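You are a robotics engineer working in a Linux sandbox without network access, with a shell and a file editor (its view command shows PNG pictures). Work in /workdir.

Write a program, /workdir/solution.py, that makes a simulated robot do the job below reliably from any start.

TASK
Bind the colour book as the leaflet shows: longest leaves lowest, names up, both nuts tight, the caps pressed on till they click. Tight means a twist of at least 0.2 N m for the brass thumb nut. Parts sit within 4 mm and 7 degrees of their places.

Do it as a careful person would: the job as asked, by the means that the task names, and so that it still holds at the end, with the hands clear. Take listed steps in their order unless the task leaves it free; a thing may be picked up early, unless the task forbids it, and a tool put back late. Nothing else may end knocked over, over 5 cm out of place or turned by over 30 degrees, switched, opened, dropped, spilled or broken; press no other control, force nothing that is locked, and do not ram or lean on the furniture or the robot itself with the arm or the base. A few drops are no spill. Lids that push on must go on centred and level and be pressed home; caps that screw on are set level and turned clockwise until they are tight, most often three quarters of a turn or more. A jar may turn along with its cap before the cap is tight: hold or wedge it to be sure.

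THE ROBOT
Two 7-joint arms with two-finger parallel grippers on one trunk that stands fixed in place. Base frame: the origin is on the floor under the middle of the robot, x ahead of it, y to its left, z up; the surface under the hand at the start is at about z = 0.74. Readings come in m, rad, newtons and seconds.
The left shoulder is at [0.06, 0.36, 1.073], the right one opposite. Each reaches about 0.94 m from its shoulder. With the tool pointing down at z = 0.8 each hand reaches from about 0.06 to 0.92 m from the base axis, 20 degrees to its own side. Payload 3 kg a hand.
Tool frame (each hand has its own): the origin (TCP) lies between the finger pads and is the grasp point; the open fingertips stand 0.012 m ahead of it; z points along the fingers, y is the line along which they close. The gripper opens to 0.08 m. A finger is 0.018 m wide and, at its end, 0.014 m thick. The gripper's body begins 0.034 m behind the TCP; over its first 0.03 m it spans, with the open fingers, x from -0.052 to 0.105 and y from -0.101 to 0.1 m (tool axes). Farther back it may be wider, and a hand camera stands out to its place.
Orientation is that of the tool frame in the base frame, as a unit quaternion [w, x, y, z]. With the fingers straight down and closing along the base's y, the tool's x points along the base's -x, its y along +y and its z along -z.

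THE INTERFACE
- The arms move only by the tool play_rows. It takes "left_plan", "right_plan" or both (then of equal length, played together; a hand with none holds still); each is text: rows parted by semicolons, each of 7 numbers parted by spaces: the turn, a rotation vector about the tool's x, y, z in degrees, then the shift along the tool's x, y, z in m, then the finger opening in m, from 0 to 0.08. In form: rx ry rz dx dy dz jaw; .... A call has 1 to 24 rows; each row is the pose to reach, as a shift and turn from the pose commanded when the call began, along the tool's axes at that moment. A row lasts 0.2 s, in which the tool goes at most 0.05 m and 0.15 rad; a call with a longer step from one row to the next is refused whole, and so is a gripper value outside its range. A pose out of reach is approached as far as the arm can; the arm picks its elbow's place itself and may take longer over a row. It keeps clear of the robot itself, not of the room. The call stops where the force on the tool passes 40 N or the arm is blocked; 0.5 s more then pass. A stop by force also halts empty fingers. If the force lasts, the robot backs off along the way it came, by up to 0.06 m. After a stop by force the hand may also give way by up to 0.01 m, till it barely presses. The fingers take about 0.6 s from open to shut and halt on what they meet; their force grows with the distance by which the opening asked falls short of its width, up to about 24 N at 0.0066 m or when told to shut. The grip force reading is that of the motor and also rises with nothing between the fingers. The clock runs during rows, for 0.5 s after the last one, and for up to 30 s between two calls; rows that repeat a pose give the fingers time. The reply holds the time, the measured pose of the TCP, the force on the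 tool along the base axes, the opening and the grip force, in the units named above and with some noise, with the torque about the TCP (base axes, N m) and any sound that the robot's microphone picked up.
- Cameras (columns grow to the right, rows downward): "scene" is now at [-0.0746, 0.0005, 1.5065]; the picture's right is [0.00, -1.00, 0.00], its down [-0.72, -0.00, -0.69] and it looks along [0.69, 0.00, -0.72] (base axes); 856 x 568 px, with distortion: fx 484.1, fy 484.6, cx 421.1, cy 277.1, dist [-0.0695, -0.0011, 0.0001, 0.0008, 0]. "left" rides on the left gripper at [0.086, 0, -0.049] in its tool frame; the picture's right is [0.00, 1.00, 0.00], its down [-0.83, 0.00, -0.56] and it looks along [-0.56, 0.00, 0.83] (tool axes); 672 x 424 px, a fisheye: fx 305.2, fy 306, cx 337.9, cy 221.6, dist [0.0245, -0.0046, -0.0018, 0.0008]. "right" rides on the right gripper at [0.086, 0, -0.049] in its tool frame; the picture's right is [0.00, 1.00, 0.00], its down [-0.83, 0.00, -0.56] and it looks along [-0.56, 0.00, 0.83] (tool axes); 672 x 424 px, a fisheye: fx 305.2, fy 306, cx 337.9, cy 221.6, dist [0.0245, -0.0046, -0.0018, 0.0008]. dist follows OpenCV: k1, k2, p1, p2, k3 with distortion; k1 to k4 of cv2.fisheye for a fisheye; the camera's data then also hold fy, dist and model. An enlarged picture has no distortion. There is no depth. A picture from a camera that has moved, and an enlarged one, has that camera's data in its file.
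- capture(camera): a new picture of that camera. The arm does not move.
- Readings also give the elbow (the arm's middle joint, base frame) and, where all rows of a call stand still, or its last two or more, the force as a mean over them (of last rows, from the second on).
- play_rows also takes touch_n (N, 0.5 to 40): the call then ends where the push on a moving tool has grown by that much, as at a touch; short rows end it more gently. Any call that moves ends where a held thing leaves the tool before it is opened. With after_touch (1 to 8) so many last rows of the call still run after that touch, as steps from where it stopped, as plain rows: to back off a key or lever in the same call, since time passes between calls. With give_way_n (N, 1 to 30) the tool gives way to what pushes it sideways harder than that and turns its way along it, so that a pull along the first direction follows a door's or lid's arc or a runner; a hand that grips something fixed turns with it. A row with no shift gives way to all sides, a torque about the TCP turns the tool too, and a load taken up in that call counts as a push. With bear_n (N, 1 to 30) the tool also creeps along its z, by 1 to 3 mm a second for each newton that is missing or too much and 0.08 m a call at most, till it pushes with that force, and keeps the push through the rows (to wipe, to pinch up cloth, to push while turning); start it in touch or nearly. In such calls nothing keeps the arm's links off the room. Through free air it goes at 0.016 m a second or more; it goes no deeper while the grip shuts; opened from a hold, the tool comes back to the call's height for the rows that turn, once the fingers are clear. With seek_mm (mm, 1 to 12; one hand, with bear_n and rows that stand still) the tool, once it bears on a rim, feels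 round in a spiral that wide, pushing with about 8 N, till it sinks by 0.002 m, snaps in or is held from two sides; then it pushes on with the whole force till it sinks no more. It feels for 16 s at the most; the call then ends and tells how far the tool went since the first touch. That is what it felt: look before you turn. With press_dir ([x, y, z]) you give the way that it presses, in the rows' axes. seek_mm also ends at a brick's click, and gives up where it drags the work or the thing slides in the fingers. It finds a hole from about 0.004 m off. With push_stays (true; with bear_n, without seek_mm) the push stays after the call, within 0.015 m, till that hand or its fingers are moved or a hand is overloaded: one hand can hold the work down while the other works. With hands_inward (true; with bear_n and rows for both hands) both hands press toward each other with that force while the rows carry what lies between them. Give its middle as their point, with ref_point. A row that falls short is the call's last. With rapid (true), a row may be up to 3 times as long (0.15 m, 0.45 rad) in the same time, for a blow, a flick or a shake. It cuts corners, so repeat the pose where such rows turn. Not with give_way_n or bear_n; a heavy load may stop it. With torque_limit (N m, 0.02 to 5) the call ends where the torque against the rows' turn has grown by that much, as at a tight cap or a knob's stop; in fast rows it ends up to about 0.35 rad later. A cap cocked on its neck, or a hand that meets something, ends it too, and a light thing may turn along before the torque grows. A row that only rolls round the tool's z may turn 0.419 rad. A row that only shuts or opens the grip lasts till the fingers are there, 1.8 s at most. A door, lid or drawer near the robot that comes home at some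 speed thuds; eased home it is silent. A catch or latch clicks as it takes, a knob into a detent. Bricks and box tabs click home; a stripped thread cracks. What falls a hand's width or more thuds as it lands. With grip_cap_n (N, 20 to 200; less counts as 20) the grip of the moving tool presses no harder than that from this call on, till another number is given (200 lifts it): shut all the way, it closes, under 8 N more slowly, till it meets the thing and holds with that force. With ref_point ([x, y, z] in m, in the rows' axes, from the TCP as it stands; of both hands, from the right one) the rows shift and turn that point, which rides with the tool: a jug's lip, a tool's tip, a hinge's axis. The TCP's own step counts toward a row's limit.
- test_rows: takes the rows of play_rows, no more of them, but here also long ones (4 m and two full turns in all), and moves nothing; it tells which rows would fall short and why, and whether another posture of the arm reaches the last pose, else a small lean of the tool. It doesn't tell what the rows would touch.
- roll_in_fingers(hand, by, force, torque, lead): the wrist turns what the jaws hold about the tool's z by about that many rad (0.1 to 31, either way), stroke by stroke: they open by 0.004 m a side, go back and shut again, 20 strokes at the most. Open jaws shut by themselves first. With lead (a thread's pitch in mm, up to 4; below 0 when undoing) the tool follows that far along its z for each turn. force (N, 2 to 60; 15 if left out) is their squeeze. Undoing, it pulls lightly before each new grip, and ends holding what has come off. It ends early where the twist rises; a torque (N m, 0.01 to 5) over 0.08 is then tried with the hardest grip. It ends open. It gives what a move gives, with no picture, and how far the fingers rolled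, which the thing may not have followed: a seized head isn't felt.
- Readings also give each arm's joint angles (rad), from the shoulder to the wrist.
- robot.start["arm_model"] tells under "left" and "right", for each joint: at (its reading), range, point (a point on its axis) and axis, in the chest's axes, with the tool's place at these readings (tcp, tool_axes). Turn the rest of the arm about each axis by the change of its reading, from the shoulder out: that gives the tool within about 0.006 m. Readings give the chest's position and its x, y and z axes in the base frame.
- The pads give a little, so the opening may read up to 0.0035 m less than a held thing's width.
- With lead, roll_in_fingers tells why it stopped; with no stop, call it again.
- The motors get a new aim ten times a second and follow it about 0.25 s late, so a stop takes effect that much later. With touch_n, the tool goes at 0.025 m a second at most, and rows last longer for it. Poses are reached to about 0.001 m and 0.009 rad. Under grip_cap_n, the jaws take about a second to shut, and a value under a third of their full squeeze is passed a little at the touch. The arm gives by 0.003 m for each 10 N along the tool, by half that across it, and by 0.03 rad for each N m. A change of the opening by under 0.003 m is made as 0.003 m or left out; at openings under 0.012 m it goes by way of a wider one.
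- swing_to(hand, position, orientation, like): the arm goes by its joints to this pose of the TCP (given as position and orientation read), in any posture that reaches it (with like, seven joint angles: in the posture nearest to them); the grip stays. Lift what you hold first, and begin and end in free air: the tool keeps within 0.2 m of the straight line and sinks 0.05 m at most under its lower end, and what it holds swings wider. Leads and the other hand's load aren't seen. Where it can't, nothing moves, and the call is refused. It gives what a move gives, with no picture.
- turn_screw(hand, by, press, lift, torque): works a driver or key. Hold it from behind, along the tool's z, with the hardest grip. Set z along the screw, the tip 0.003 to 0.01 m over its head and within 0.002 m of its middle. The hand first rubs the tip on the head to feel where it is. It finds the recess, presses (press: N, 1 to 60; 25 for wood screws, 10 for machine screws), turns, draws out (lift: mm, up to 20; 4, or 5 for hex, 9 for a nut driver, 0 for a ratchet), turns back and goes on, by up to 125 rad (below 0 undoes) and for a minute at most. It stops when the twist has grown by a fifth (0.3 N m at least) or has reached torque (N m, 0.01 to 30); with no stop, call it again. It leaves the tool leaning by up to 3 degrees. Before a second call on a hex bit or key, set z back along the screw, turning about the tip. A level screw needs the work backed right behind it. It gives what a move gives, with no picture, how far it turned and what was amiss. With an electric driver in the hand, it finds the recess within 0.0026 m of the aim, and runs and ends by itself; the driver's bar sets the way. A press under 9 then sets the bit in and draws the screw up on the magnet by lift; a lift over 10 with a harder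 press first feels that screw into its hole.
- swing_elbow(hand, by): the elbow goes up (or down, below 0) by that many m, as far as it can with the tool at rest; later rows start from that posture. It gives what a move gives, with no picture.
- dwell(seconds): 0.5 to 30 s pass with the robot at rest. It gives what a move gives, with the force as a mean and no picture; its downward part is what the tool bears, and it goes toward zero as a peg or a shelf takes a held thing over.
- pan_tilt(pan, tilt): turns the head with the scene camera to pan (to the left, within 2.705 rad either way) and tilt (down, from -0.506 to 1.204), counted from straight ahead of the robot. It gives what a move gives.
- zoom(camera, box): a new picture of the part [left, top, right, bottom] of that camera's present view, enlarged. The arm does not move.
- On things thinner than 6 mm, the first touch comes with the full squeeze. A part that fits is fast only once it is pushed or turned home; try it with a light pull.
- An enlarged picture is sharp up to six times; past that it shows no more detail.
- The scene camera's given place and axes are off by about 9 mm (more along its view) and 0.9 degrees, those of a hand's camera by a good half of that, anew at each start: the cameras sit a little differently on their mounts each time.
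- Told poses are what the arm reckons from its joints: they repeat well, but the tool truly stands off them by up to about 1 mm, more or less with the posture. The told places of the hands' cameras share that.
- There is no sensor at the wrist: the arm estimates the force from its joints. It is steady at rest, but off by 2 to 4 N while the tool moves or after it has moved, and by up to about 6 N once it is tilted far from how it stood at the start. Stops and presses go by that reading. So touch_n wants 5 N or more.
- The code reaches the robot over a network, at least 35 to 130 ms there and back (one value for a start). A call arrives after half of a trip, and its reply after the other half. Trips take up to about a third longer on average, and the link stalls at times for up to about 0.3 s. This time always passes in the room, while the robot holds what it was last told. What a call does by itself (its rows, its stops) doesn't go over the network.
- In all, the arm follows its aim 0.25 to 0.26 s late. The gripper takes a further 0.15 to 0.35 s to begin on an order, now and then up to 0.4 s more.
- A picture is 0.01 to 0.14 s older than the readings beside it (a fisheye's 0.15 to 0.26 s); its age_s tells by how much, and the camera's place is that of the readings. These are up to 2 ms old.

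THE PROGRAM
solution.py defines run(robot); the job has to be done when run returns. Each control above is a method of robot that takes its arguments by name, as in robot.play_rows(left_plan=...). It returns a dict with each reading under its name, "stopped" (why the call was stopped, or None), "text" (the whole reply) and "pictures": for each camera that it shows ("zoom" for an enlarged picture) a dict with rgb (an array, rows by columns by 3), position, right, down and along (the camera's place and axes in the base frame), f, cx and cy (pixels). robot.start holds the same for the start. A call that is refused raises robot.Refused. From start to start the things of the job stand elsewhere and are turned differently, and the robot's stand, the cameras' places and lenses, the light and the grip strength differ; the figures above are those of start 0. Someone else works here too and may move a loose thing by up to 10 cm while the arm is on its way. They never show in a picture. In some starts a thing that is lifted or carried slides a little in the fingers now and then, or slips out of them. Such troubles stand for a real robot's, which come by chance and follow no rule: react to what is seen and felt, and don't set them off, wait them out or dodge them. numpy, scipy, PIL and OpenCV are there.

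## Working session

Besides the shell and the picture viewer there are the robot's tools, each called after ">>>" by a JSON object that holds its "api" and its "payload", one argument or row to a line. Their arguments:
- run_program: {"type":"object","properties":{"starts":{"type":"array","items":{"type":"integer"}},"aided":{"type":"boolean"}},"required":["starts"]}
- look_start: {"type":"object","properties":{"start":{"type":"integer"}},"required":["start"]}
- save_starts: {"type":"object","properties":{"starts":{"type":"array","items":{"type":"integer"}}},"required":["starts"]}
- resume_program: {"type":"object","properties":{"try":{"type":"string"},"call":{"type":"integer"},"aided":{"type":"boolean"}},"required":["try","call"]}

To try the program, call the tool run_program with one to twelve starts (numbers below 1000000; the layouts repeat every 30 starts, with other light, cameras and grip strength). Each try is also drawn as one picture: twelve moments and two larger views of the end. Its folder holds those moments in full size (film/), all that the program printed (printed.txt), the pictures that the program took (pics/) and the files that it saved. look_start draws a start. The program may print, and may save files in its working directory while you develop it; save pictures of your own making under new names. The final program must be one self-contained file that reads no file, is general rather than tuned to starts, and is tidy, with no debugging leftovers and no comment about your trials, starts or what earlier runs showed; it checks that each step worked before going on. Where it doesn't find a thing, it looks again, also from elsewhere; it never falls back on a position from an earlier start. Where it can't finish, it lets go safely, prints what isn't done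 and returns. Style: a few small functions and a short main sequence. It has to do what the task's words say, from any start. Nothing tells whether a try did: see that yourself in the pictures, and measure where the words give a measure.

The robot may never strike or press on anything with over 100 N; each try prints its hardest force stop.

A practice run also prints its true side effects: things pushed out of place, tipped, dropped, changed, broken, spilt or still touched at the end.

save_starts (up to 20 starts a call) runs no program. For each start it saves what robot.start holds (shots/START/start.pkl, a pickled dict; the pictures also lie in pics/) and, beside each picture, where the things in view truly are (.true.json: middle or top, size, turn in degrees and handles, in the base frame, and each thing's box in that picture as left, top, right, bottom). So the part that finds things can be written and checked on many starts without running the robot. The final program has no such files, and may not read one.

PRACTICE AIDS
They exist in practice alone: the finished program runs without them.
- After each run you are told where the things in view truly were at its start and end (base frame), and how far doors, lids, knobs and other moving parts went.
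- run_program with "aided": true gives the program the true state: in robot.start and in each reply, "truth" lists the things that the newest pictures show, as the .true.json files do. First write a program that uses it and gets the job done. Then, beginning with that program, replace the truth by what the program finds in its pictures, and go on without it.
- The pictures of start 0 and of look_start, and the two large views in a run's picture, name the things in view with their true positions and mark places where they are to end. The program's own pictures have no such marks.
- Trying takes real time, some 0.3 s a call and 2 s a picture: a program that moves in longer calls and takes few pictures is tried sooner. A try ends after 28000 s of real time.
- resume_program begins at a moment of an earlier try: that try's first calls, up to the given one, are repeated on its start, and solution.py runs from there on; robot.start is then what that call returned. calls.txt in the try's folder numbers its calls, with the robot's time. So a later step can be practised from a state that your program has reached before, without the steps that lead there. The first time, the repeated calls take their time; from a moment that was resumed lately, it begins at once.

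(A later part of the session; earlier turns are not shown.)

```bash
cd /workdir; cat src/a_core.py src/c_arm.py
```

```text
"""Bind the colour book: stack the leaves on their posts, lay the bar, tighten the nuts, cap the posts.

Lengths are in metres and angles in degrees. A frame is a 4 x 4 matrix in the robot's base frame.
A hand's attitude is a yaw (where its camera side points) and a lean (camera side up when positive).
"""
import itertools
from dataclasses import dataclass

import cv2
import numpy as np
from scipy import ndimage
from scipy.optimize import least_squares
from scipy.spatial.transform import Rotation
import pickle, time  #DBG
LOG = open('log.txt', 'a')  #DBG
SHOTS = [0]  #DBG
np.set_printoptions(precision=4, suppress=True, linewidth=200)  #DBG
def log(*a): print(*a, file=LOG); LOG.flush()  #DBG

# Heights of the work place.
TABLE = 0.740
MAT = TABLE + 0.0085
LEAF_REST = MAT + 0.013
BOARD = MAT + 0.012
PLAIN_TIP = BOARD + 0.0545
THREAD_TIP = BOARD + 0.0565

# How far behind the posts the leaflet stands.
LEAFLET = 0.15

# Sizes of the parts.
LENGTHS = (0.156, 0.141, 0.126, 0.111, 0.096, 0.081, 0.066)
LEAF_WIDTH, LEAF_THICK, LEAF_HEAD = 0.0454, 0.005, 0.014
BAR_LENGTH, BAR_WIDTH, BAR_THICK = 0.132, 0.024, 0.007
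PITCH, HOLE_RADIUS, POST_RADIUS = 0.024, 0.0038, 0.003
BAR_SEAT = BOARD + len(LENGTHS) * LEAF_THICK + BAR_THICK

UP = np.array([0.0, 0.0, 1.0])
FINGERS_DOWN = np.diag([1.0, -1.0, -1.0, 1.0])


class Trouble(Exception):
    """A step did not work out."""


# ---------------------------------------------------------------- geometry

def frame(position, yaw=0.0, pitch=0.0, roll=0.0):
    T = np.eye(4)
    T[:3, :3] = Rotation.from_euler("ZXY", [yaw, roll, pitch], degrees=True).as_matrix()
    T[:3, 3] = position
    return T


def nudged(T, step):
    """The frame turned about its origin by step[:3] (rad) and shifted by step[3:], in its own axes."""
    D = np.eye(4)
    D[:3, :3] = Rotation.from_rotvec(step[:3]).as_matrix()
    D[:3, 3] = step[3:6]
    return T @ D


def step_between(A, B):
    """The turn and shift, in A's axes, that make B of A."""
    D = np.linalg.inv(A) @ B
    return np.r_[Rotation.from_matrix(D[:3, :3]).as_rotvec(), D[:3, 3]]


def carry(T, points):
    return np.asarray(points, float) @ T[:3, :3].T + T[:3, 3]


def heading(vector):
    return float(np.degrees(np.arctan2(vector[1], vector[0])))


def tilt_of(axis):
    return float(np.degrees(np.arccos(np.clip(axis[2], -1, 1))))


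def wrap(angle, centre=0.0):
    return (angle - centre + 180) % 360 - 180 + centre


def unit(vectors):
    return vectors / (np.linalg.norm(vectors, axis=-1, keepdims=True) + 1e-9)


def spokes(count):
    a = np.linspace(0, 2 * np.pi, count, endpoint=False)
    return np.stack([np.cos(a), np.sin(a), np.zeros(count)], 1)


@dataclass
class Pose:
    """Where a hand is to be; roll is the slope of the line along which its fingers close."""
    position: np.ndarray
    yaw: float
    lean: float
    roll: float = 0.0

    @property
    def angles(self):
        return np.array([self.yaw, self.lean, self.roll])

    @property
    def matrix(self):
        return frame(self.position, self.yaw, -self.lean, self.roll) @ FINGERS_DOWN

    def shifted(self, step):
        return Pose(self.position + step, *self.angles)

    def at_height(self, z):
        return self.shifted((z - self.position[2]) * UP)

    def towards(self, other, share):
        return Pose(self.position + share * (other.position - self.position),
                    *self.angles + share * (other.angles - self.angles))


def pose_putting(point, place, *angles):
    """The pose that brings a point of the tool frame to a place."""
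    return Pose(place - carry(Pose(np.zeros(3), *angles).matrix, point), *angles)


# ---------------------------------------------------------------- pictures

def camera_frame(picture):
    T = np.eye(4)
    T[:3, :3] = Rotation.from_matrix(np.array([picture[k] for k in ("right", "down", "along")]).T).as_matrix()
    T[:3, 3] = picture["position"]
    return T


class View:
    """A picture and the camera that took it; `fix` corrects the camera's seat on its mount."""

    def __init__(self, picture, fix=np.zeros(6), tool=None, opening=0.0):
        self.picture, self.tool, self.opening = picture, tool, opening
        self.told = camera_frame(picture)
        self.T = nudged(self.told, fix)
        self.light = None

    def project(self, points, camera=None):
        T, lens = self.T if camera is None else camera, self.picture
        X = (np.asarray(points) - T[:3, 3]) @ T[:3, :3]
        xy = X[..., :2] / np.maximum(X[..., 2:], 1e-4)
        if lens.get("model") == "fisheye":
            r = np.linalg.norm(xy, axis=-1, keepdims=True) + 1e-9
            angle = np.arctan(r)
            xy = xy / r * angle * np.polyval([*lens["dist"][::-1], 1], angle ** 2)
        return xy * [lens["f"], lens.get("fy", lens["f"])] + [lens["cx"], lens["cy"]]

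    def sees(self, points, margin=3):
        uv, size = self.project(points), np.array(self.picture["rgb"].shape[1::-1])
        return np.all((uv > margin) & (uv < size - 1 - margin), axis=-1) & ~self.behind_fingers(points)

    def behind_fingers(self, points):
        """Whether the lines of sight to these points pass through the fingers or the hand."""
        if self.tool is None:
            return np.zeros(np.shape(points)[:-1], bool)
        eye, points = (carry(np.linalg.inv(self.tool), p) for p in (self.T[:3, 3], points))
        hidden = False
        for x in (-0.010, 0.0, 0.010):
            share = (x - eye[0]) / (points[..., 0] - eye[0] - 1e-9)
            hit = eye + share[..., None] * (points - eye)
            side = np.abs(hit[..., 1]) - self.opening / 2
            finger = (side > -0.0015) & (side < 0.016 + np.maximum(-hit[..., 2], 0)) & (hit[..., 2] < 0.0135)
            hidden = hidden | ((share > 0) & (share < 1.1) & (finger | (hit[..., 2] < -0.03)))
        return hidden

    def colours(self, points):
        """Logarithmic colours at a sheet of points, so that differences are ratios of light."""
        if self.light is None:
            self.light = np.log(self.picture["rgb"].astype(np.float32) + 12)
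        uv = np.clip(self.project(points), -9, 9999).astype(np.float32)
        return cv2.remap(self.light, uv[..., 0], uv[..., 1], cv2.INTER_LINEAR, borderMode=cv2.BORDER_REPLICATE)

    def from_above(self, z, reach, step):
        """The level plane at height z round the camera: its points and their colours."""
        ticks = np.arange(-reach, reach, step)
        x, y = np.meshgrid(self.T[0, 3] + ticks, self.T[1, 3] + ticks, indexing="ij")
        points = np.stack([x, y, np.full_like(x, z)], -1)
        return points, self.colours(points)

    def pixel_size(self, point):
        return np.linalg.norm(point - self.T[:3, 3]) / self.picture["f"]


# ---------------------------------------------------------------- the arms

LONGEST_STRETCH = 0.712


class Slipped(Trouble):
    """What the hand held has left it."""


def pad_corner(lean):
    """The finger pads' lowest corner in the tool frame."""
    return np.array([-0.009 * np.sign(lean), 0, 0.013])


def hand_boxes(jaw):
    """The half of the hand at y > 0 as boxes in the tool frame: housing, two cameras, finger, finger tip and wrist."""
    w = jaw / 2
    return np.array([[(-0.024, 0, -0.1), (0.024, 0.101, -0.034)],
                     [(-0.052, 0, -0.08), (-0.02, 0.016, -0.04)],
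                     [(0.06, 0, -0.07), (0.102, 0.016, -0.039)],
                     [(-0.01, w + 0.006, -0.034), (0.01, w + 0.026, -0.014)],
                     [(-0.009, w, -0.014), (0.009, w + 0.014, 0.012)],
                     [(-0.05, 0, -0.25), (0.05, 0.05, -0.1)]])


def clearance(pose, jaw, points):
    """How near the hand comes to any of these points."""
    points = carry(np.linalg.inv(pose.matrix), points)[:, None]
    points[..., 1] = np.abs(points[..., 1])
    low, high = hand_boxes(jaw).transpose(1, 0, 2)
    return np.linalg.norm(np.maximum(np.maximum(low - points, points - high), 0), axis=2).min()


def post_lines(board):
    return carry(board, np.vstack([np.linspace(post * [1, 1, 0], post, 12) for post in POSTS]))


def leg(start, end, speed=1.0):
    """Poses for the rows from one pose to another, starting and ending softly."""
    turn = np.linalg.norm(end.angles - start.angles)
    count = int(max(np.linalg.norm(end.position - start.position) / 0.044, turn / 7.6) / speed) + 1
    shares = np.cumsum([0.5] + [1.0] * (count - 1) + [0.4, 0.1])
    return [start.towards(end, share) for share in shares / shares[-1]]


class Arm:
    def __init__(self, robot, side):
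        self.robot, self.side = robot, side
        self.outward = 1 if side == "left" else -1
        self.shoulder = np.array([0.06, 0.36 * self.outward, 1.073])
        self.pose, self.jaw, self.held = Pose(None, 140.0 * self.outward, 0.0), 0.08, 0.0
        self.read(robot.start)
        self.aim = self.T
        self.mount = np.linalg.inv(self.T) @ camera_frame(robot.start["pictures"][side])
        self.lens = robot.start["pictures"][side]
        self.fix = np.zeros(6)
        self.board = None
        self.partner = None

    def read(self, reply):
        w, *xyz = reply[self.side + "_orientation"]
        self.T = np.eye(4)
        self.T[:3, :3] = Rotation.from_quat([*xyz, w]).as_matrix()
        self.T[:3, 3] = reply[self.side + "_position"]
        self.pose = self.pose_of(self.T)
        self.width = reply[self.side + "_width"]
        self.force = np.array(reply[self.side + "_force"])
        self.moment = np.array(reply[self.side + "_moment"])
        self.joints = reply[self.side + "_joint angles"]
        self.stopped = reply["stopped"]
        self.reply = reply  #DBG

    def pose_of(self, T):
        yaw, roll, pitch = Rotation.from_matrix((T @ FINGERS_DOWN)[:3, :3]).as_euler("ZXY", degrees=True)
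        return Pose(T[:3, 3].copy(), wrap(yaw, self.pose.yaw), -pitch, roll)

    @property
    def asked(self):
        return self.pose_of(self.aim)

    def plan(self, rows):
        """The text for rows given as (pose, opening)."""
        steps = [(step_between(self.aim, pose.matrix), jaw) for pose, jaw in rows]
        return {self.side + "_plan": "; ".join(
            " ".join(f"{v:.5f}" for v in (*np.degrees(step[:3]), *step[3:], jaw)) for step, jaw in steps)}

    def play(self, rows, **options):
        self.jaw = rows[-1][1]
        self.read(self.robot.play_rows(**self.plan(rows), **options))
        self.aim = self.T if self.stopped else rows[-1][0].matrix
        r = self.reply; log('   ', self.side[0], len(rows), 'err', ((self.pose.position - rows[-1][0].position) * 1e3).round(1), round(self.pose.yaw - rows[-1][0].yaw, 1), round(self.pose.lean - rows[-1][0].lean, 1), 'at', self.pose.position, round(self.pose.yaw), round(self.pose.lean), round(self.pose.roll, 1), 'f', self.force, 'w', self.width, 'j', np.round(r[self.side + '_joint angles'], 1), r['clock'], options or '', self.stopped or '', {k: v for k, v in r.items() if k[:4] not in ('left', 'righ', 'ches', 'head', 'text', 'cloc', 'stop', 'pict', 'trut')} or '')  #DBG
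        if self.held and self.width < self.held - 0.005:
            self.held = 0.0
            raise Slipped("a part slipped out of the fingers")

    def go(self, target, jaw=None, speed=1.0, **options):
        """Move in a straight line; tells whether the hand got there without being stopped."""
        jaw = self.jaw if jaw is None else jaw
        for pieces in range(len(leg(self.asked, target, speed)) // 21 + 1, 0, -1):
            poses = leg(self.asked, self.asked.towards(target, 1 / pieces), speed)
            self.play([(pose, jaw) for pose in poses + poses[-1:]][:24], **options)
            if self.stopped:
                return False
        return True

    def off(self, target):
        """How far the fingers' surroundings are from where a pose would have them."""
        turn = np.radians(np.linalg.norm(self.pose.angles - target.angles))
        return np.linalg.norm(self.pose.position - target.position) + 0.04 * turn

    def reach(self, target, jaw=None, within=0.004):
        """Move through free air, and correct till the hand is there."""
        for _ in range(3):
            self.go(target, jaw)
            there = self.off(target) < within
            self.aim = nudged(self.aim, step_between(self.aim, self.T) * (0.3 if there else 1.0))
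            if there:
                return
            if self.off(target) > 0.008:
                break
        if self.off(target) > 0.005:
            raise Trouble(f"the {self.side} hand does not get to {target.position.round(3)}")

    def cross(self, target, jaw=None, within=0.004):
        """Move at height, drawing the arm in on the way where the straight line is out of reach."""
        limit = max(LONGEST_STRETCH, self.stretch(self.asked), self.stretch(target)) + 0.001
        inward = (self.shoulder - target.position) * [1, 1, 0]
        for pull in np.arange(0, 0.3, 0.02):
            via = self.asked.towards(target, 0.5).shifted(pull * inward)
            if max(map(self.stretch, leg(self.asked, via) + leg(via, target))) < limit:
                break
        if pull:
            self.go(via, jaw)
        self.reach(target, jaw, within)

    def travel(self, target, jaw=None, within=0.004, height=0.87):
        """Rise, cross over and come down."""
        if abs(self.joints[2]) > 1.5:
            self.park()
        height = max(height, target.position[2])
        if self.pose.position[2] < height - 0.02:
            self.reach(self.pose.at_height(height))
        if target.position[2] < height - 0.02:
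            self.cross(target.at_height(height), jaw)
        self.cross(target, jaw, within)

    def fingers(self, jaw):
        self.held = 0.0
        self.play([(self.asked, jaw)] * 2)

    def grip(self, least, most):
        """Shut the fingers; tells whether they hold a thing of about the expected size."""
        self.fingers(0.0)
        if least < self.width < most:
            self.held = self.width
        return bool(self.held)

    def park(self):
        """Stand aside, and unwind the shoulder if the elbow has wandered round it."""
        rest = Pose(np.array([0.62, 0.46 * self.outward, 0.98]), 40.0 * self.outward, 10.0)
        if self.off(rest) > 0.02:
            self.go(self.pose.at_height(max(self.pose.position[2], 0.93)))
            self.go(rest)
        if abs(self.joints[2]) > 0.4:
            x, y, z, w = Rotation.from_matrix(rest.matrix[:3, :3]).as_quat()
            self.read(self.robot.swing_to(hand=self.side, position=rest.position.tolist(), orientation=[w, x, y, z],
                                          like=[0.15 * self.outward, 0.2, 0.0, 2.1, 0.0, 0.8, -2.2]))
            log('   swing', self.pose.position, self.pose.angles, self.joints, self.reply['clock'], self.stopped)  #DBG
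        self.aim = self.T

    def take_turn(self):
        self.partner.park()

    def look(self, points=None):
        """A new picture, enlarged round the points if some are given."""
        if points is None:
            picture = self.robot.capture(camera=self.side)["pictures"][self.side]
        else:
            uv = View(self.lens).project(points, nudged(self.T @ self.mount, self.fix))
            size = np.array(self.lens["rgb"].shape[1::-1])
            half = np.clip(np.ptp(uv, axis=0).max() / 2 + 8, 50, 160)
            middle = np.clip((uv.min(0) + uv.max(0)) / 2, half, size - 1 - half)
            box = [int(v) for v in (*(middle - half), *(middle + half))]
            picture = self.robot.zoom(camera=self.side, box=box)["pictures"]["zoom"]
        SHOTS[0] += 1; log('  shot', SHOTS[0]); pickle.dump(dict(picture={k: v for k, v in picture.items() if k != 'rgb'}, jpg=cv2.imencode('.png', picture['rgb'])[1], fix=self.fix, tool=self.T, opening=self.width), open('shot%03d.pkl' % SHOTS[0], 'wb'))  #DBG
        return View(picture, self.fix, self.T, self.width)

    @property
    def eye(self):
        return nudged(self.T @ self.mount, self.fix)[:3, 3]

    def note_board(self, board):
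        self.board = self.partner.board = board

    def within_reach(self, pose):
        """The pose, drawn towards the shoulder as far as need be."""
        while self.stretch(pose) > LONGEST_STRETCH:
            pose = pose.shifted((self.shoulder - pose.position) * [0.01, 0.01, 0])
        return pose

    def bearing(self, place):
        return heading(np.asarray(place) - self.shoulder)

    def looking_at(self, place, distance, yaw=0.0, lean=28.0):
        """The pose with a place in the middle of the camera's picture."""
        return pose_putting(carry(nudged(self.mount, self.fix), [0, 0, distance]), np.asarray(place), yaw, lean)

    def stretch(self, pose):
        """How far the wrist is from the shoulder at best; the arm's straight length is 0.719 m."""
        axis = pose.matrix[:3, 2]
        line = pose.position - 0.207 * axis - self.shoulder
        along = line @ axis
        return np.hypot(along, np.linalg.norm(line - along * axis) - 0.088)
```

```bash
cd /workdir; cat src/f_small.py src/g_mount.py src/h_bench.py
```

```text
# ---------------------------------------------------------------- finding the nuts and caps

def brassiness(colours):
    orange, yellow = colours[..., 0] - colours[..., 1], colours[..., 1] - colours[..., 2]
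    glare = np.maximum(colours[..., 0] - np.log(212), 0)
    return cv2.GaussianBlur(np.minimum(yellow - orange, yellow + 3 * orange - 0.3) + 3 * glare, (0, 0), 0.8)


def darkness(colours):
    return cv2.GaussianBlur(-colours.max(-1), (0, 0), 0.8)


@dataclass(frozen=True)
class Kind:
    """A round part. Its rims are (radius, height over the grip's middle, way their face looks); the first two
    bound the wall that is gripped. Its middle lies at one point of the tool to mount it, at another to turn it."""
    name: str
    rims: tuple
    likeness: object
    mount_point: tuple
    turn_point: tuple

    @property
    def radius(self):
        return self.rims[0][0]

    def depth(self, axes):
        """How far the part reaches below its middle when its axis points this way."""
        axes = np.asarray(axes).T
        return np.max([radius * np.hypot(axes[0], axes[1]) - height * axes[2] for radius, height, _ in self.rims], 0)


NUT = Kind("nut", ((0.0127, 0.005, 1), (0.0127, -0.005, -1), (0.0075, -0.010, -1), (0.0036, 0.005, 1), (0.0036, -0.010, -1)),
           brassiness, (-0.004, 0, 0.008), (0, 0, 0.008))
CAP = Kind("cap", ((0.0071, 0.0045, 1), (0.0071, -0.0075, -1), (0.004, 0.0075, 1), (0.0033, -0.0075, -1)),
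           darkness, (-0.007, 0, 0.0118), (0, 0, 0.0095))


@dataclass(eq=False)
class Part:
    """A nut or cap, with its axis towards its top, and a picture of the ground round it."""
    kind: Kind
    middle: np.ndarray
    axis: np.ndarray
    ground: View = None

    @property
    def is_upright(self):
        return tilt_of(self.axis) < 15

    @property
    def hull(self):
        across = Rotation.align_vectors([self.axis], [UP])[0].apply(spokes(12))
        return np.vstack([self.middle + radius * across + height * self.axis for radius, height, _ in self.kind.rims])

    def moved(self, T):
        return Part(self.kind, carry(T, self.middle), T[:3, :3] @ self.axis)


class EdgeMap:
    """How clear an edge a picture has at each spot round a place, for each of eight directions."""
    STEP, HALF = 0.00025, 128

    def __init__(self, view, place):
        self.eye, self.range = view.T[:3, 3], np.linalg.norm(place - view.T[:3, 3])
        self.facing = Rotation.align_vectors([place - self.eye], [UP])[0].as_matrix()
        ticks = np.arange(-self.HALF, self.HALF) * self.STEP
        points = place + np.stack(np.broadcast_arrays(ticks[:, None], ticks, 0.0), -1) @ self.facing.T
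        du, dv = np.gradient(cv2.GaussianBlur(view.colours(points), (0, 0), 0.8), axis=(0, 1))
        slopes = np.array([np.linalg.norm(du * c + dv * s, axis=2) for c, s, _ in spokes(16)[:8]])
        self.sharp = np.tanh(np.maximum(slopes - 0.7 * np.roll(slopes, 4, 0), 0) / 0.06) * view.sees(points)
        self.soft = self.sharp

    def soften(self, blur):
        size = blur / self.STEP
        widened = ndimage.maximum_filter(self.sharp, (1, int(size) | 1, int(size) | 1))
        self.soft = ndimage.gaussian_filter(widened, (0, size / 2, size / 2))

    def cells(self, points):
        X = (points - self.eye) @ self.facing
        return X[..., :2] / X[..., 2:] * self.range / self.STEP + self.HALF

    def support(self, points, tangents):
        cells = self.cells(points)
        run = self.cells(points + 1e-4 * tangents) - cells
        direction = np.round(np.arctan2(-run[..., 0], run[..., 1]) / np.pi * 8).astype(int) % 8
        cells = np.clip(np.round(cells).astype(int), 0, 2 * self.HALF - 1)
        return self.soft[direction, cells[..., 0], cells[..., 1]]


def contours(kind, middles, axes, eye):
    """For many poses of a part: points on its rims and flanks, their tangents, and whether the eye sees them."""
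    sight = unit(eye - middles)
    facing, aside = (axes * sight).sum(1)[:, None], unit(np.cross(axes, sight))
    middles, axes, aside, ahead = (v[:, None] for v in (middles, axes, aside, np.cross(aside, axes)))
    pieces = []
    for k, (radius, height, face) in enumerate(kind.rims):
        c, s = spokes(int(8 + 1200 * radius)).T[:2, :, None]
        seen = (face * facing > 0.15) | ((s.T > 0.05) & (k < 2) & (face * facing > -0.9))
        pieces.append((middles + height * axes + radius * (c * aside + s * ahead), c * ahead - s * aside, seen))
    heights = np.linspace(kind.rims[0][1], kind.rims[1][1], 7)[1:-1, None]
    for side in (-kind.radius, kind.radius):
        pieces.append((middles + heights * axes + side * aside, axes + 0 * heights, np.abs(facing + 0 * heights.T) < 0.9))
    return [np.hstack(column) for column in zip(*pieces)]


def fit_part(views, kind, middles, axes, fixed=np.zeros(3)):
    """Improve many guesses by chance steps, none along `fixed`; gives the best part and how well it matches."""
    maps, chance = [EdgeMap(view, middles.mean(0)) for view in views], np.random.default_rng(0)

    def match(middles, axes):
        shares = []
        for edges in maps:
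            points, tangents, seen = contours(kind, middles, axes, edges.eye)
            shares.append((edges.support(points, tangents) * seen).sum(1) / (seen.sum(1) + 10))
        return np.mean(shares, axis=0)

    for blur, kept in ((1.5, 200), (1.1, 120), (0.8, 60), (0.6, 30), (0.4, 15), (0.3, 8), (0.3, 4)):
        for edges in maps:
            edges.soften(blur / 1000)
        best = np.argsort(-match(middles, axes))[:kept]
        shifts, turns = chance.normal(0, 0.0006 * blur, (2, len(best), max(20, 1200 // kept), 3))
        shifts[:, 0] = turns[:, 0] = 0
        middles = middles[best, None] + shifts - (shifts @ fixed)[..., None] * fixed
        axes = unit(axes[best, None] + turns / kind.radius)
        scores = match(middles.reshape(-1, 3), axes.reshape(-1, 3)).reshape(len(best), -1)
        middles, axes = (v[np.arange(len(best)), scores.argmax(1)] for v in (middles, axes))
    best = scores.max(1).argmax()
    log('fit_part', kind.name, middles[best], 'tilt %.0f to %.0f score %.2f' % (tilt_of(axes[best]), heading(axes[best]), scores.max()))  #DBG
    return Part(kind, middles[best], axes[best], views[0]), scores.max()


def seen_near(view, part, fixed=None, least=0.4):
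    """The part as one picture shows it close to where it is thought to be, or None.

    One picture leaves one direction open; unless another is given, that is the line of sight."""
    fixed = unit(part.middle - view.T[:3, 3] if fixed is None else fixed)
    shifts = np.random.default_rng(0).normal(0, 0.002, (600, 3))
    middles = part.middle + shifts - np.outer(shifts @ fixed, fixed)
    seen, score = fit_part([view], part.kind, middles, np.tile(part.axis, (600, 1)), fixed)
    return seen if score > least else None


def around(place, reach):
    return place + reach * np.vstack([np.eye(3), -np.eye(3)])


def examine(arm, kind, place):
    """Look at a place from above and from two sides; gives the part that rests there, or None."""
    views = []
    for turn, lean, distance in ((0, 30, 0.16), (120, -15, 0.18), (240, -15, 0.18)):
        pose = arm.looking_at(place, distance, arm.bearing(place) + turn * arm.outward, lean)
        arm.travel(arm.within_reach(pose), jaw=0.04, height=0.845)
        views.append(arm.look(around(place, 0.042)))
    chance, count = np.random.default_rng(0), 9000
    axes = unit(chance.normal(size=(count, 3)))
    axes[::6], axes[1::12] = UP, -UP
    middles = place + chance.uniform(-0.009, 0.009, (count, 3))
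    middles[:, 2] = chance.choice([TABLE, MAT], count) + 0.001 + kind.depth(axes)
    part, score = fit_part(views, kind, middles, axes)
    return part if score > 0.47 else None


def blobs(view, kind):
    """Places where a spot of this kind's size and colour stands out, with how clearly it does."""
    points, colours = view.from_above(MAT + 0.004, 0.2, 0.001)
    likeness = kind.likeness(colours)
    disc = cv2.getStructuringElement(cv2.MORPH_ELLIPSE, (9, 9))
    core = cv2.GaussianBlur(likeness, (0, 0), 4) if kind is NUT else cv2.erode(likeness, disc)
    offsets = np.round(spokes(12)[:, :2] * (kind.radius + 0.0075) * 1000).astype(int)
    strength = np.sort([core - np.roll(likeness, k, (0, 1)) for k in offsets], axis=0)[2] * view.sees(points)
    tops = (strength == ndimage.maximum_filter(strength, 15)) & (strength > 0.25)
    return list(zip(points[tops], strength[tops]))


def likely_places(views, kind):
    """Where parts of a kind may lie, the likeliest first: a spot counts for more if two views agree on it."""
    found = sorted((blob for view in views for blob in blobs(view, kind)), key=lambda blob: -blob[1])
    ranked = []
    for place, _ in found:
        if all(np.linalg.norm(place - other) > 0.015 for _, other in ranked):
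            alike = [(strength, other) for other, strength in found if np.linalg.norm(place - other) < 0.015]
            ranked.append((sum(strength for strength, _ in alike[:2]), np.mean([other for _, other in alike], axis=0)))
    ranked.sort(key=lambda item: -item[0])
    log('likely', kind.name, *['%.2f(%.3f,%.3f)' % (s, *p[:2]) for s, p in ranked[:7]])  #DBG
    return [place for score, place in ranked if score > 0.4]


def find_parts(bench, wanted):
    """Look over the table, one stretch after another, till as many loose parts are found as `wanted` lists."""
    found = []
    for arm, sides in ((bench.right, (0.25, 0.43)), (bench.right, (0.10, 0.34, 0.52)), (bench.left, (0.12, 0.32))):
        arm.take_turn()
        views = []
        for k, side in enumerate(sides):
            for back in (0.17, -0.03)[::(-1) ** k]:
                place = arm.board[:3, 3] + [-back, side * arm.outward, MAT - BOARD]
                arm.travel(arm.within_reach(arm.looking_at(place, 0.23)), jaw=0.08)
                views.append(arm.look())
        for kind in (NUT, CAP):
            places = [place for place in likely_places(views, kind) if place[0] < arm.board[0, 3] + LEAFLET]
            for place in places[:5]:
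                known = [part.middle for part in found if part.kind is kind]
                if len(known) < wanted.count(kind) and all(np.linalg.norm(place - p) > 0.018 for p in known):
                    part = examine(arm, kind, place)
                    found += [part] if part and all(np.linalg.norm(part.middle - p) > 0.01 for p in known) else []
        if len(found) == len(wanted):
            break
    return found


# ---------------------------------------------------------------- bringing nuts and caps to their posts

MOUNTING_LEANS = (25, 33, 42)
TURNING_LEANS = (-25, -20, -15, -8, 0, 10, 20, 30, 36, 42, 47)


def book_points(board):
    """Points in the stacked book, its nuts and its board."""
    x, y = np.meshgrid(np.linspace(-0.152, 0.026, 23), np.linspace(-0.075, 0.075, 21))
    leaves = sum(x > LEAF_HEAD - length - 0.004 for length in LENGTHS) * LEAF_THICK
    z = (leaves + 0.028 * (np.abs(x) < 0.016)) * (np.abs(y) < 0.068) * (x < 0.02)
    return carry(board, np.vstack([np.stack([x, y, share * z], -1).reshape(-1, 3) for share in (0.5, 1)]))


def leaflet_points(board):
    y, z = np.meshgrid(np.arange(-0.32, 0.1, 0.02), np.arange(0, 0.2, 0.02))
    return board[:3, 3] + np.stack([LEAFLET + 0.55 * z, y, z + TABLE - BOARD], -1).reshape(-1, 3)


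def rest_points(leaves):
    """Points along the two rests on which each leaf lay."""
    return np.vstack([carry(leaf.T, [x, y, -LEAF_THICK]) for leaf in leaves for y in np.linspace(-0.015, 0.015, 5)
                      for x in (LEAF_HEAD - 0.032, LEAF_HEAD - leaf.length + 0.012)])


def hindrance(arm, pose, jaw, obstacles):
    """By how much a pose is out of reach, too low for the hand's cameras, or too near to things."""
    corners = np.array([(box[i, 0], 0, box[1, 2]) for box in hand_boxes(jaw)[:3] for i in (0, 1)])
    return max(0, arm.stretch(pose) - LONGEST_STRETCH, MAT + 0.003 - carry(pose.matrix, corners)[:, 2].min(),
               0.005 - clearance(pose, jaw, obstacles))


def ground_heights(part, points):
    """How high the ground is under points near a part: the tray's where the picture shows wood, else the table's."""
    colours = part.ground.colours(points[None] * [1, 1, 0] + MAT * UP)[0]
    wood = colours[:, 0] - colours[:, 2] > 0.25
    return np.maximum(np.where(wood, MAT, TABLE), part.middle[2] - part.kind.depth(part.axis) - 0.001)


def holds_on(arm, part):
    """Poses that take a part by its wall or its ends with the finger tips just over the ground."""
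    kind, bearing = part.kind, arm.bearing(part.middle)
    soles = np.array([(x, side * (kind.radius + y), 0.013) for x in (-0.01, 0, 0.01)
                      for side in (-1, 1) for y in (0.004, 0.012, 0.02)])
    ways = [(kind.turn_point, lean) for lean in TURNING_LEANS]
    ways += [(kind.mount_point, lean) for lean in MOUNTING_LEANS if part.is_upright]
    for (point, lean), turn in itertools.product(ways, range(0, 360, 15)):
        yaw = wrap(heading(part.axis) + turn, bearing + 140 * arm.outward)
        if -15 < (yaw - bearing) * arm.outward < 275:
            pose = pose_putting(point, part.middle, yaw, lean)
            tips = carry(pose.matrix, soles)
            yield pose.shifted(max(0, (ground_heights(part, tips) - tips[:, 2]).max() + 0.001) * UP), point


def righting_lean(held):
    """The lean at which a held part stands most nearly upright, and the tilt that it has then."""
    return min(((lean, tilt_of(Pose(np.zeros(3), 0, lean).matrix[:3, :3] @ held.axis)) for lean in TURNING_LEANS),
               key=lambda item: item[1])


def mounting_yaw(arm, point, post, lean):
    """The least yaw at which the arm gets a point of its tool over a post, or None."""
    tip = carry(arm.board, post) + 0.007 * UP
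    for yaw in np.linspace(heading(arm.board[:, 0]), arm.bearing(tip), 4):
        if arm.stretch(pose_putting(point, tip, yaw, lean)) < LONGEST_STRETCH:
            return yaw
    return None


@dataclass
class Hold:
    """A way to take a part, and the yaw at which it then goes on its post; None if it has to be set down first."""
    cost: float
    arm: Arm
    part: Part
    pose: Pose
    yaw: float


def choose_hold(bench, kind, post, failed):
    """The best way to take one of the loose parts of a kind: straight to its post, or else to stand it up."""
    holds = []
    for arm, part in itertools.product(bench.arms, (part for part in bench.loose if part.kind is kind)):
        obstacles = bench.obstacles(but=part)
        for pose, point in holds_on(arm, part):
            held = part.moved(np.linalg.inv(pose.matrix))
            yaw = mounting_yaw(arm, point, post, pose.lean) if point == kind.mount_point else None
            skew = np.degrees(np.arcsin(abs(held.axis[1])))
            cost = 30 * (yaw is None) + righting_lean(held)[1] * (yaw is None) + 4 * min(skew, 90 - skew)
            cost += 20000 * hindrance(arm, pose, 2 * kind.radius + 0.014, obstacles)
            cost += 2000 * np.linalg.norm(held.middle - point) + 40000 * max(held.middle[2] - 0.0125, 0)
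            cost += 0.05 * abs(pose.lean) + 0.02 * abs(pose.yaw - arm.bearing(part.middle) - 30 * arm.outward)
            cost += 50 * sum(arm is hold.arm and abs(pose.yaw - hold.pose.yaw) < 20 and
                             np.linalg.norm(part.middle - hold.part.middle) < 0.005 for hold in failed)
            holds.append(Hold(cost, arm, part, pose, yaw))
    if not holds:
        raise Trouble(f"no loose {kind.name} is to be seen")
    hold = min(holds, key=lambda hold: hold.cost)  #DBG
    log('hold', hold.arm.side, kind.name, hold.part.middle, round(hold.cost, 1), hold.pose.angles.round(), hold.yaw, carry(np.linalg.inv(hold.pose.matrix), hold.part.middle))  #DBG
    return min(holds, key=lambda hold: hold.cost)


def pick_part(hold):
    """Look once more, then take the part; gives it in the tool's frame."""
    arm, part, gape = hold.arm, hold.part, 2 * hold.part.kind.radius + 0.014
    arm.take_turn()
    arm.travel(hold.pose.shifted(0.03 * UP), jaw=gape)
    sight = (part.middle - arm.eye) * [1, 1, 0]
    seen = seen_near(arm.look(around(part.middle, 0.026)), part, UP)
    if seen is None or np.linalg.norm(seen.middle - part.middle) > 0.005:
        raise Trouble(f"a {part.kind.name} is no longer where it was")
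    pose = hold.pose.shifted(seen.middle - part.middle)
    arm.reach(pose.shifted(0.018 * UP), within=0.002)
    if not arm.go(pose, speed=0.25, touch_n=8) or not arm.grip(0.012, 2 * part.kind.radius + 0.004):
        arm.fingers(gape)
        raise Trouble(f"a {part.kind.name} is not to be gripped")
    held = Part(part.kind, seen.middle, UP if part.is_upright else part.axis).moved(np.linalg.inv(arm.T))
    held.middle[1] = 0
    arm.reach(arm.asked.shifted(0.03 * UP))
    return held


def set_down(bench, arm, held):
    """Stand a held part on a free spot of the tray, as upright as the wrist allows; gives the spot."""
    spot, lean, obstacles = bench.free_spot(), righting_lean(held)[0], bench.obstacles()
    poses = []
    for turn in (90, 270, 60, 120, 240, 30, 150, 210):
        pose = pose_putting(held.middle, spot, arm.bearing(spot) + turn * arm.outward, lean)
        lowest = min(held.moved(pose.matrix).hull[:, 2].min(), carry(pose.matrix, pad_corner(lean))[2])
        poses.append(pose.shifted((MAT + 0.001 - lowest) * UP))
    pose = min(poses, key=lambda pose: hindrance(arm, pose, arm.width + 0.012, obstacles))
    log('set down', spot, pose.angles, hindrance(arm, pose, arm.width + 0.012, obstacles))  #DBG
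    arm.travel(pose.shifted(0.012 * UP), within=0.002)
    arm.go(pose, speed=0.08, touch_n=7)
    arm.fingers(arm.width + 0.012)
    arm.reach(arm.asked.shifted(0.03 * UP))
    return spot


def posts_beside(post, kind):
    """The posts that are bare when a part of this kind goes on one of them."""
    return POSTS[POSTS[:, 1] * post[1] > 0] if kind is NUT else post[None]


def slip_over(arm, held, post, yaw):
    """Measure a held part and its post in one picture, and let it go on the post's tip; tells whether it did."""
    kind, lean = held.kind, arm.asked.lean

    def over(back, height):
        place = carry(arm.board, post + [-back, 0, height + kind.depth(UP)])
        return pose_putting(held.middle, place, yaw, lean)

    arm.travel(over(0.026, 0.012))
    guess, posts = held.moved(arm.T), posts_beside(post, kind)
    view = arm.look(np.vstack([around(guess.middle, 0.02), *(around(tip, 0.012) for tip in carry(arm.board, posts))]))
    seen, board = seen_near(view, guess, least=0.25), fit_board(view, arm.board, posts)
    log('   in hand', seen and (seen.middle - guess.middle) * 1e3)  #DBG
    if seen is None or board is None or not seen.is_upright or np.linalg.norm(seen.middle - guess.middle) > 0.002:
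        return False
    arm.note_board(board)
    held = seen.moved(np.linalg.inv(arm.T))
    arm.reach(over(0, 0.005), within=0.0012)
    arm.go(over(0, -0.0035), speed=0.04, touch_n=7)
    log('   sunk', (over(0, 0).position - arm.pose.position) * 1e3); arm.look(around(arm.pose.position, 0.03))  #DBG
    if arm.pose.position[2] > over(0, -0.0015).position[2]:
        arm.reach(over(0, 0.012))
        return False
    arm.fingers(arm.width + 0.008)
    arm.reach(arm.asked.shifted(0.02 * UP))
    return True


def height_on_post(arm, kind, post):
    """How high the underside of a part on a post is over the bar, or None if no such part is there."""
    tip = carry(arm.board, post)
    pose = arm.looking_at(tip + [-0.02, 0, 0], 0.12, heading(arm.board[:, 0]), 28)
    arm.travel(arm.within_reach(pose), jaw=0.06, height=0.845)
    view = arm.look(around(tip, 0.045))
    guess = Part(kind, tip * [1, 1, 0] + (BAR_SEAT + 0.004 + kind.depth(UP)) * UP, UP)
    seen = seen_near(view, guess, (tip - arm.eye) * [1, 1, 0])
    log('   on post', seen and (seen.middle - guess.middle + 0.004 * UP) * 1e3)  #DBG
    if seen is None or not seen.is_upright or np.linalg.norm((seen.middle - tip)[:2]) > 0.003:
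        return None
    return seen.middle[2] - kind.depth(UP) - BAR_SEAT


def put_on_post(bench, kind, post):
    """Take a loose part of this kind to a post, by way of a free spot where it lies awkwardly; gives the arm."""
    failed = []
    for _ in range(10):
        if not any(part.kind is kind for part in bench.loose):
            bench.loose = find_parts(bench, bench.wanted)
        hold = choose_hold(bench, kind, post, failed)
        arm = hold.arm
        bench.loose.remove(hold.part)
        held = pick_part(hold)
        if hold.yaw is not None and slip_over(arm, held, post, hold.yaw):
            if height_on_post(arm, kind, post) is not None:
                bench.wanted.remove(kind)
                return arm
            bench.loose = []
        else:
            part = examine(arm, kind, set_down(bench, arm, held) + 0.008 * UP)
            bench.loose = bench.loose + [part] if part else []
    raise Trouble(f"no {kind.name} goes on its post")


# ---------------------------------------------------------------- tightening and pressing home

TORQUE = 0.4


def hold_book(arm, post):
    """Press on the stack's tail with shut fingers, across from a post and leaning away from it."""
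    spot = carry(arm.board, [LEAF_HEAD - LENGTHS[0] + 0.006, 0.042 * arm.outward, LEAF_THICK])
    pose = pose_putting(pad_corner(-22), spot, heading(spot - carry(arm.board, post)), -22)
    arm.take_turn()
    arm.travel(pose.shifted(0.014 * UP), jaw=0.0)
    if arm.go(pose.shifted(-0.006 * UP), speed=0.1, touch_n=6):
        raise Trouble("the book is not under the holding hand")
    arm.go(arm.asked.shifted(-0.007 * UP), speed=0.1)


def stroke_for(arm, post):
    """The two poses between which the hand can turn a nut: in reach, and with the fingers off the next post."""
    strokes = []
    for lean in (0, -10, -20, -30, -40, -48):
        poses = []
        for turn in range(42, 139, 4):
            pose = pose_putting([0, 0, 0.005], carry(arm.board, post), heading(arm.board[:, 0]) + turn * arm.outward, lean)
            pose = pose.shifted((BAR_SEAT + 0.003 - carry(pose.matrix, pad_corner(lean))[2]) * UP)
            poses += [pose] if arm.stretch(pose) < LONGEST_STRETCH else []
        strokes.append(sorted(poses, key=lambda pose: -pose.yaw))
    return max(strokes, key=len)


def tighten(arm, post):
    """Screw a nut down stroke by stroke, while the other hand holds the book, till the torque stops the hand twice."""
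    hold_book(arm.partner, post)
    arm.travel(arm.within_reach(arm.looking_at(carry(arm.board, post) + [0.03, 0, 0], 0.12, 90 * arm.outward, 20)), jaw=0.036)
    view = arm.look(around(carry(arm.board, post * [1, 0.3, 1]), 0.055))
    log('   board', fit_board(view, arm.board, POSTS[1:3]))  #DBG
    stroke = stroke_for(arm, post)
    log('stroke', stroke[0].angles, stroke[-1].angles)  #DBG
    arm.travel(stroke[0].shifted(0.025 * UP), height=0.845, within=0.0015)
    if not arm.go(stroke[0], speed=0.2, touch_n=8):
        raise Trouble("the fingers do not get round a nut")
    stops = 0
    for _ in range(int(9 * 360 / (stroke[0].yaw - stroke[-1].yaw - 7))):
        back = [pose for pose in stroke[::2][::-1] if pose.yaw > arm.asked.yaw]
        arm.play([(arm.asked, 0.034)] + [(pose, 0.034) for pose in back] + [(stroke[0], 0.034), (stroke[0], 0.0)])
        arm.play([(pose, 0.0) for pose in stroke[::2] + stroke[-1:]], torque_limit=TORQUE)
        stops = stops + 1 if arm.stopped else 0
        if stops == 2:
            break
    arm.fingers(0.034)
    arm.reach(arm.asked.shifted(0.03 * UP))
    arm.partner.reach(arm.partner.asked.shifted(0.04 * UP))
    arm.take_turn()
    height_on_post(arm, NUT, post)


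class Bench:
    """The two arms and what is known of the loose things on the table."""

    def __init__(self, robot):
        self.left, self.right = self.arms = Arm(robot, "left"), Arm(robot, "right")
        self.left.partner, self.right.partner = self.right, self.left
        self.leaves, self.loose, self.wanted = [], [], [NUT, NUT, CAP, CAP]

    def obstacles(self, but=None):
        return np.vstack([book_points(self.left.board), leaflet_points(self.left.board), rest_points(self.leaves),
                          *(part.hull for part in self.loose if part is not but)])

    def free_spot(self):
        """Between the rests of a long leaf, where both arms reach best."""
        spots = [carry(leaf.T, [0.004 - leaf.length / 2, 0, 0]) * [1, 1, 0] + MAT * UP
                 for leaf in self.leaves if leaf.length >= LENGTHS[2]]
        spots = [spot for spot in spots if all(np.linalg.norm(spot - part.middle) > 0.05 for part in self.loose)]
        return min(spots, key=lambda spot: np.linalg.norm(spot - self.left.shoulder) / 2
                   + np.linalg.norm(spot - self.right.shoulder))
```

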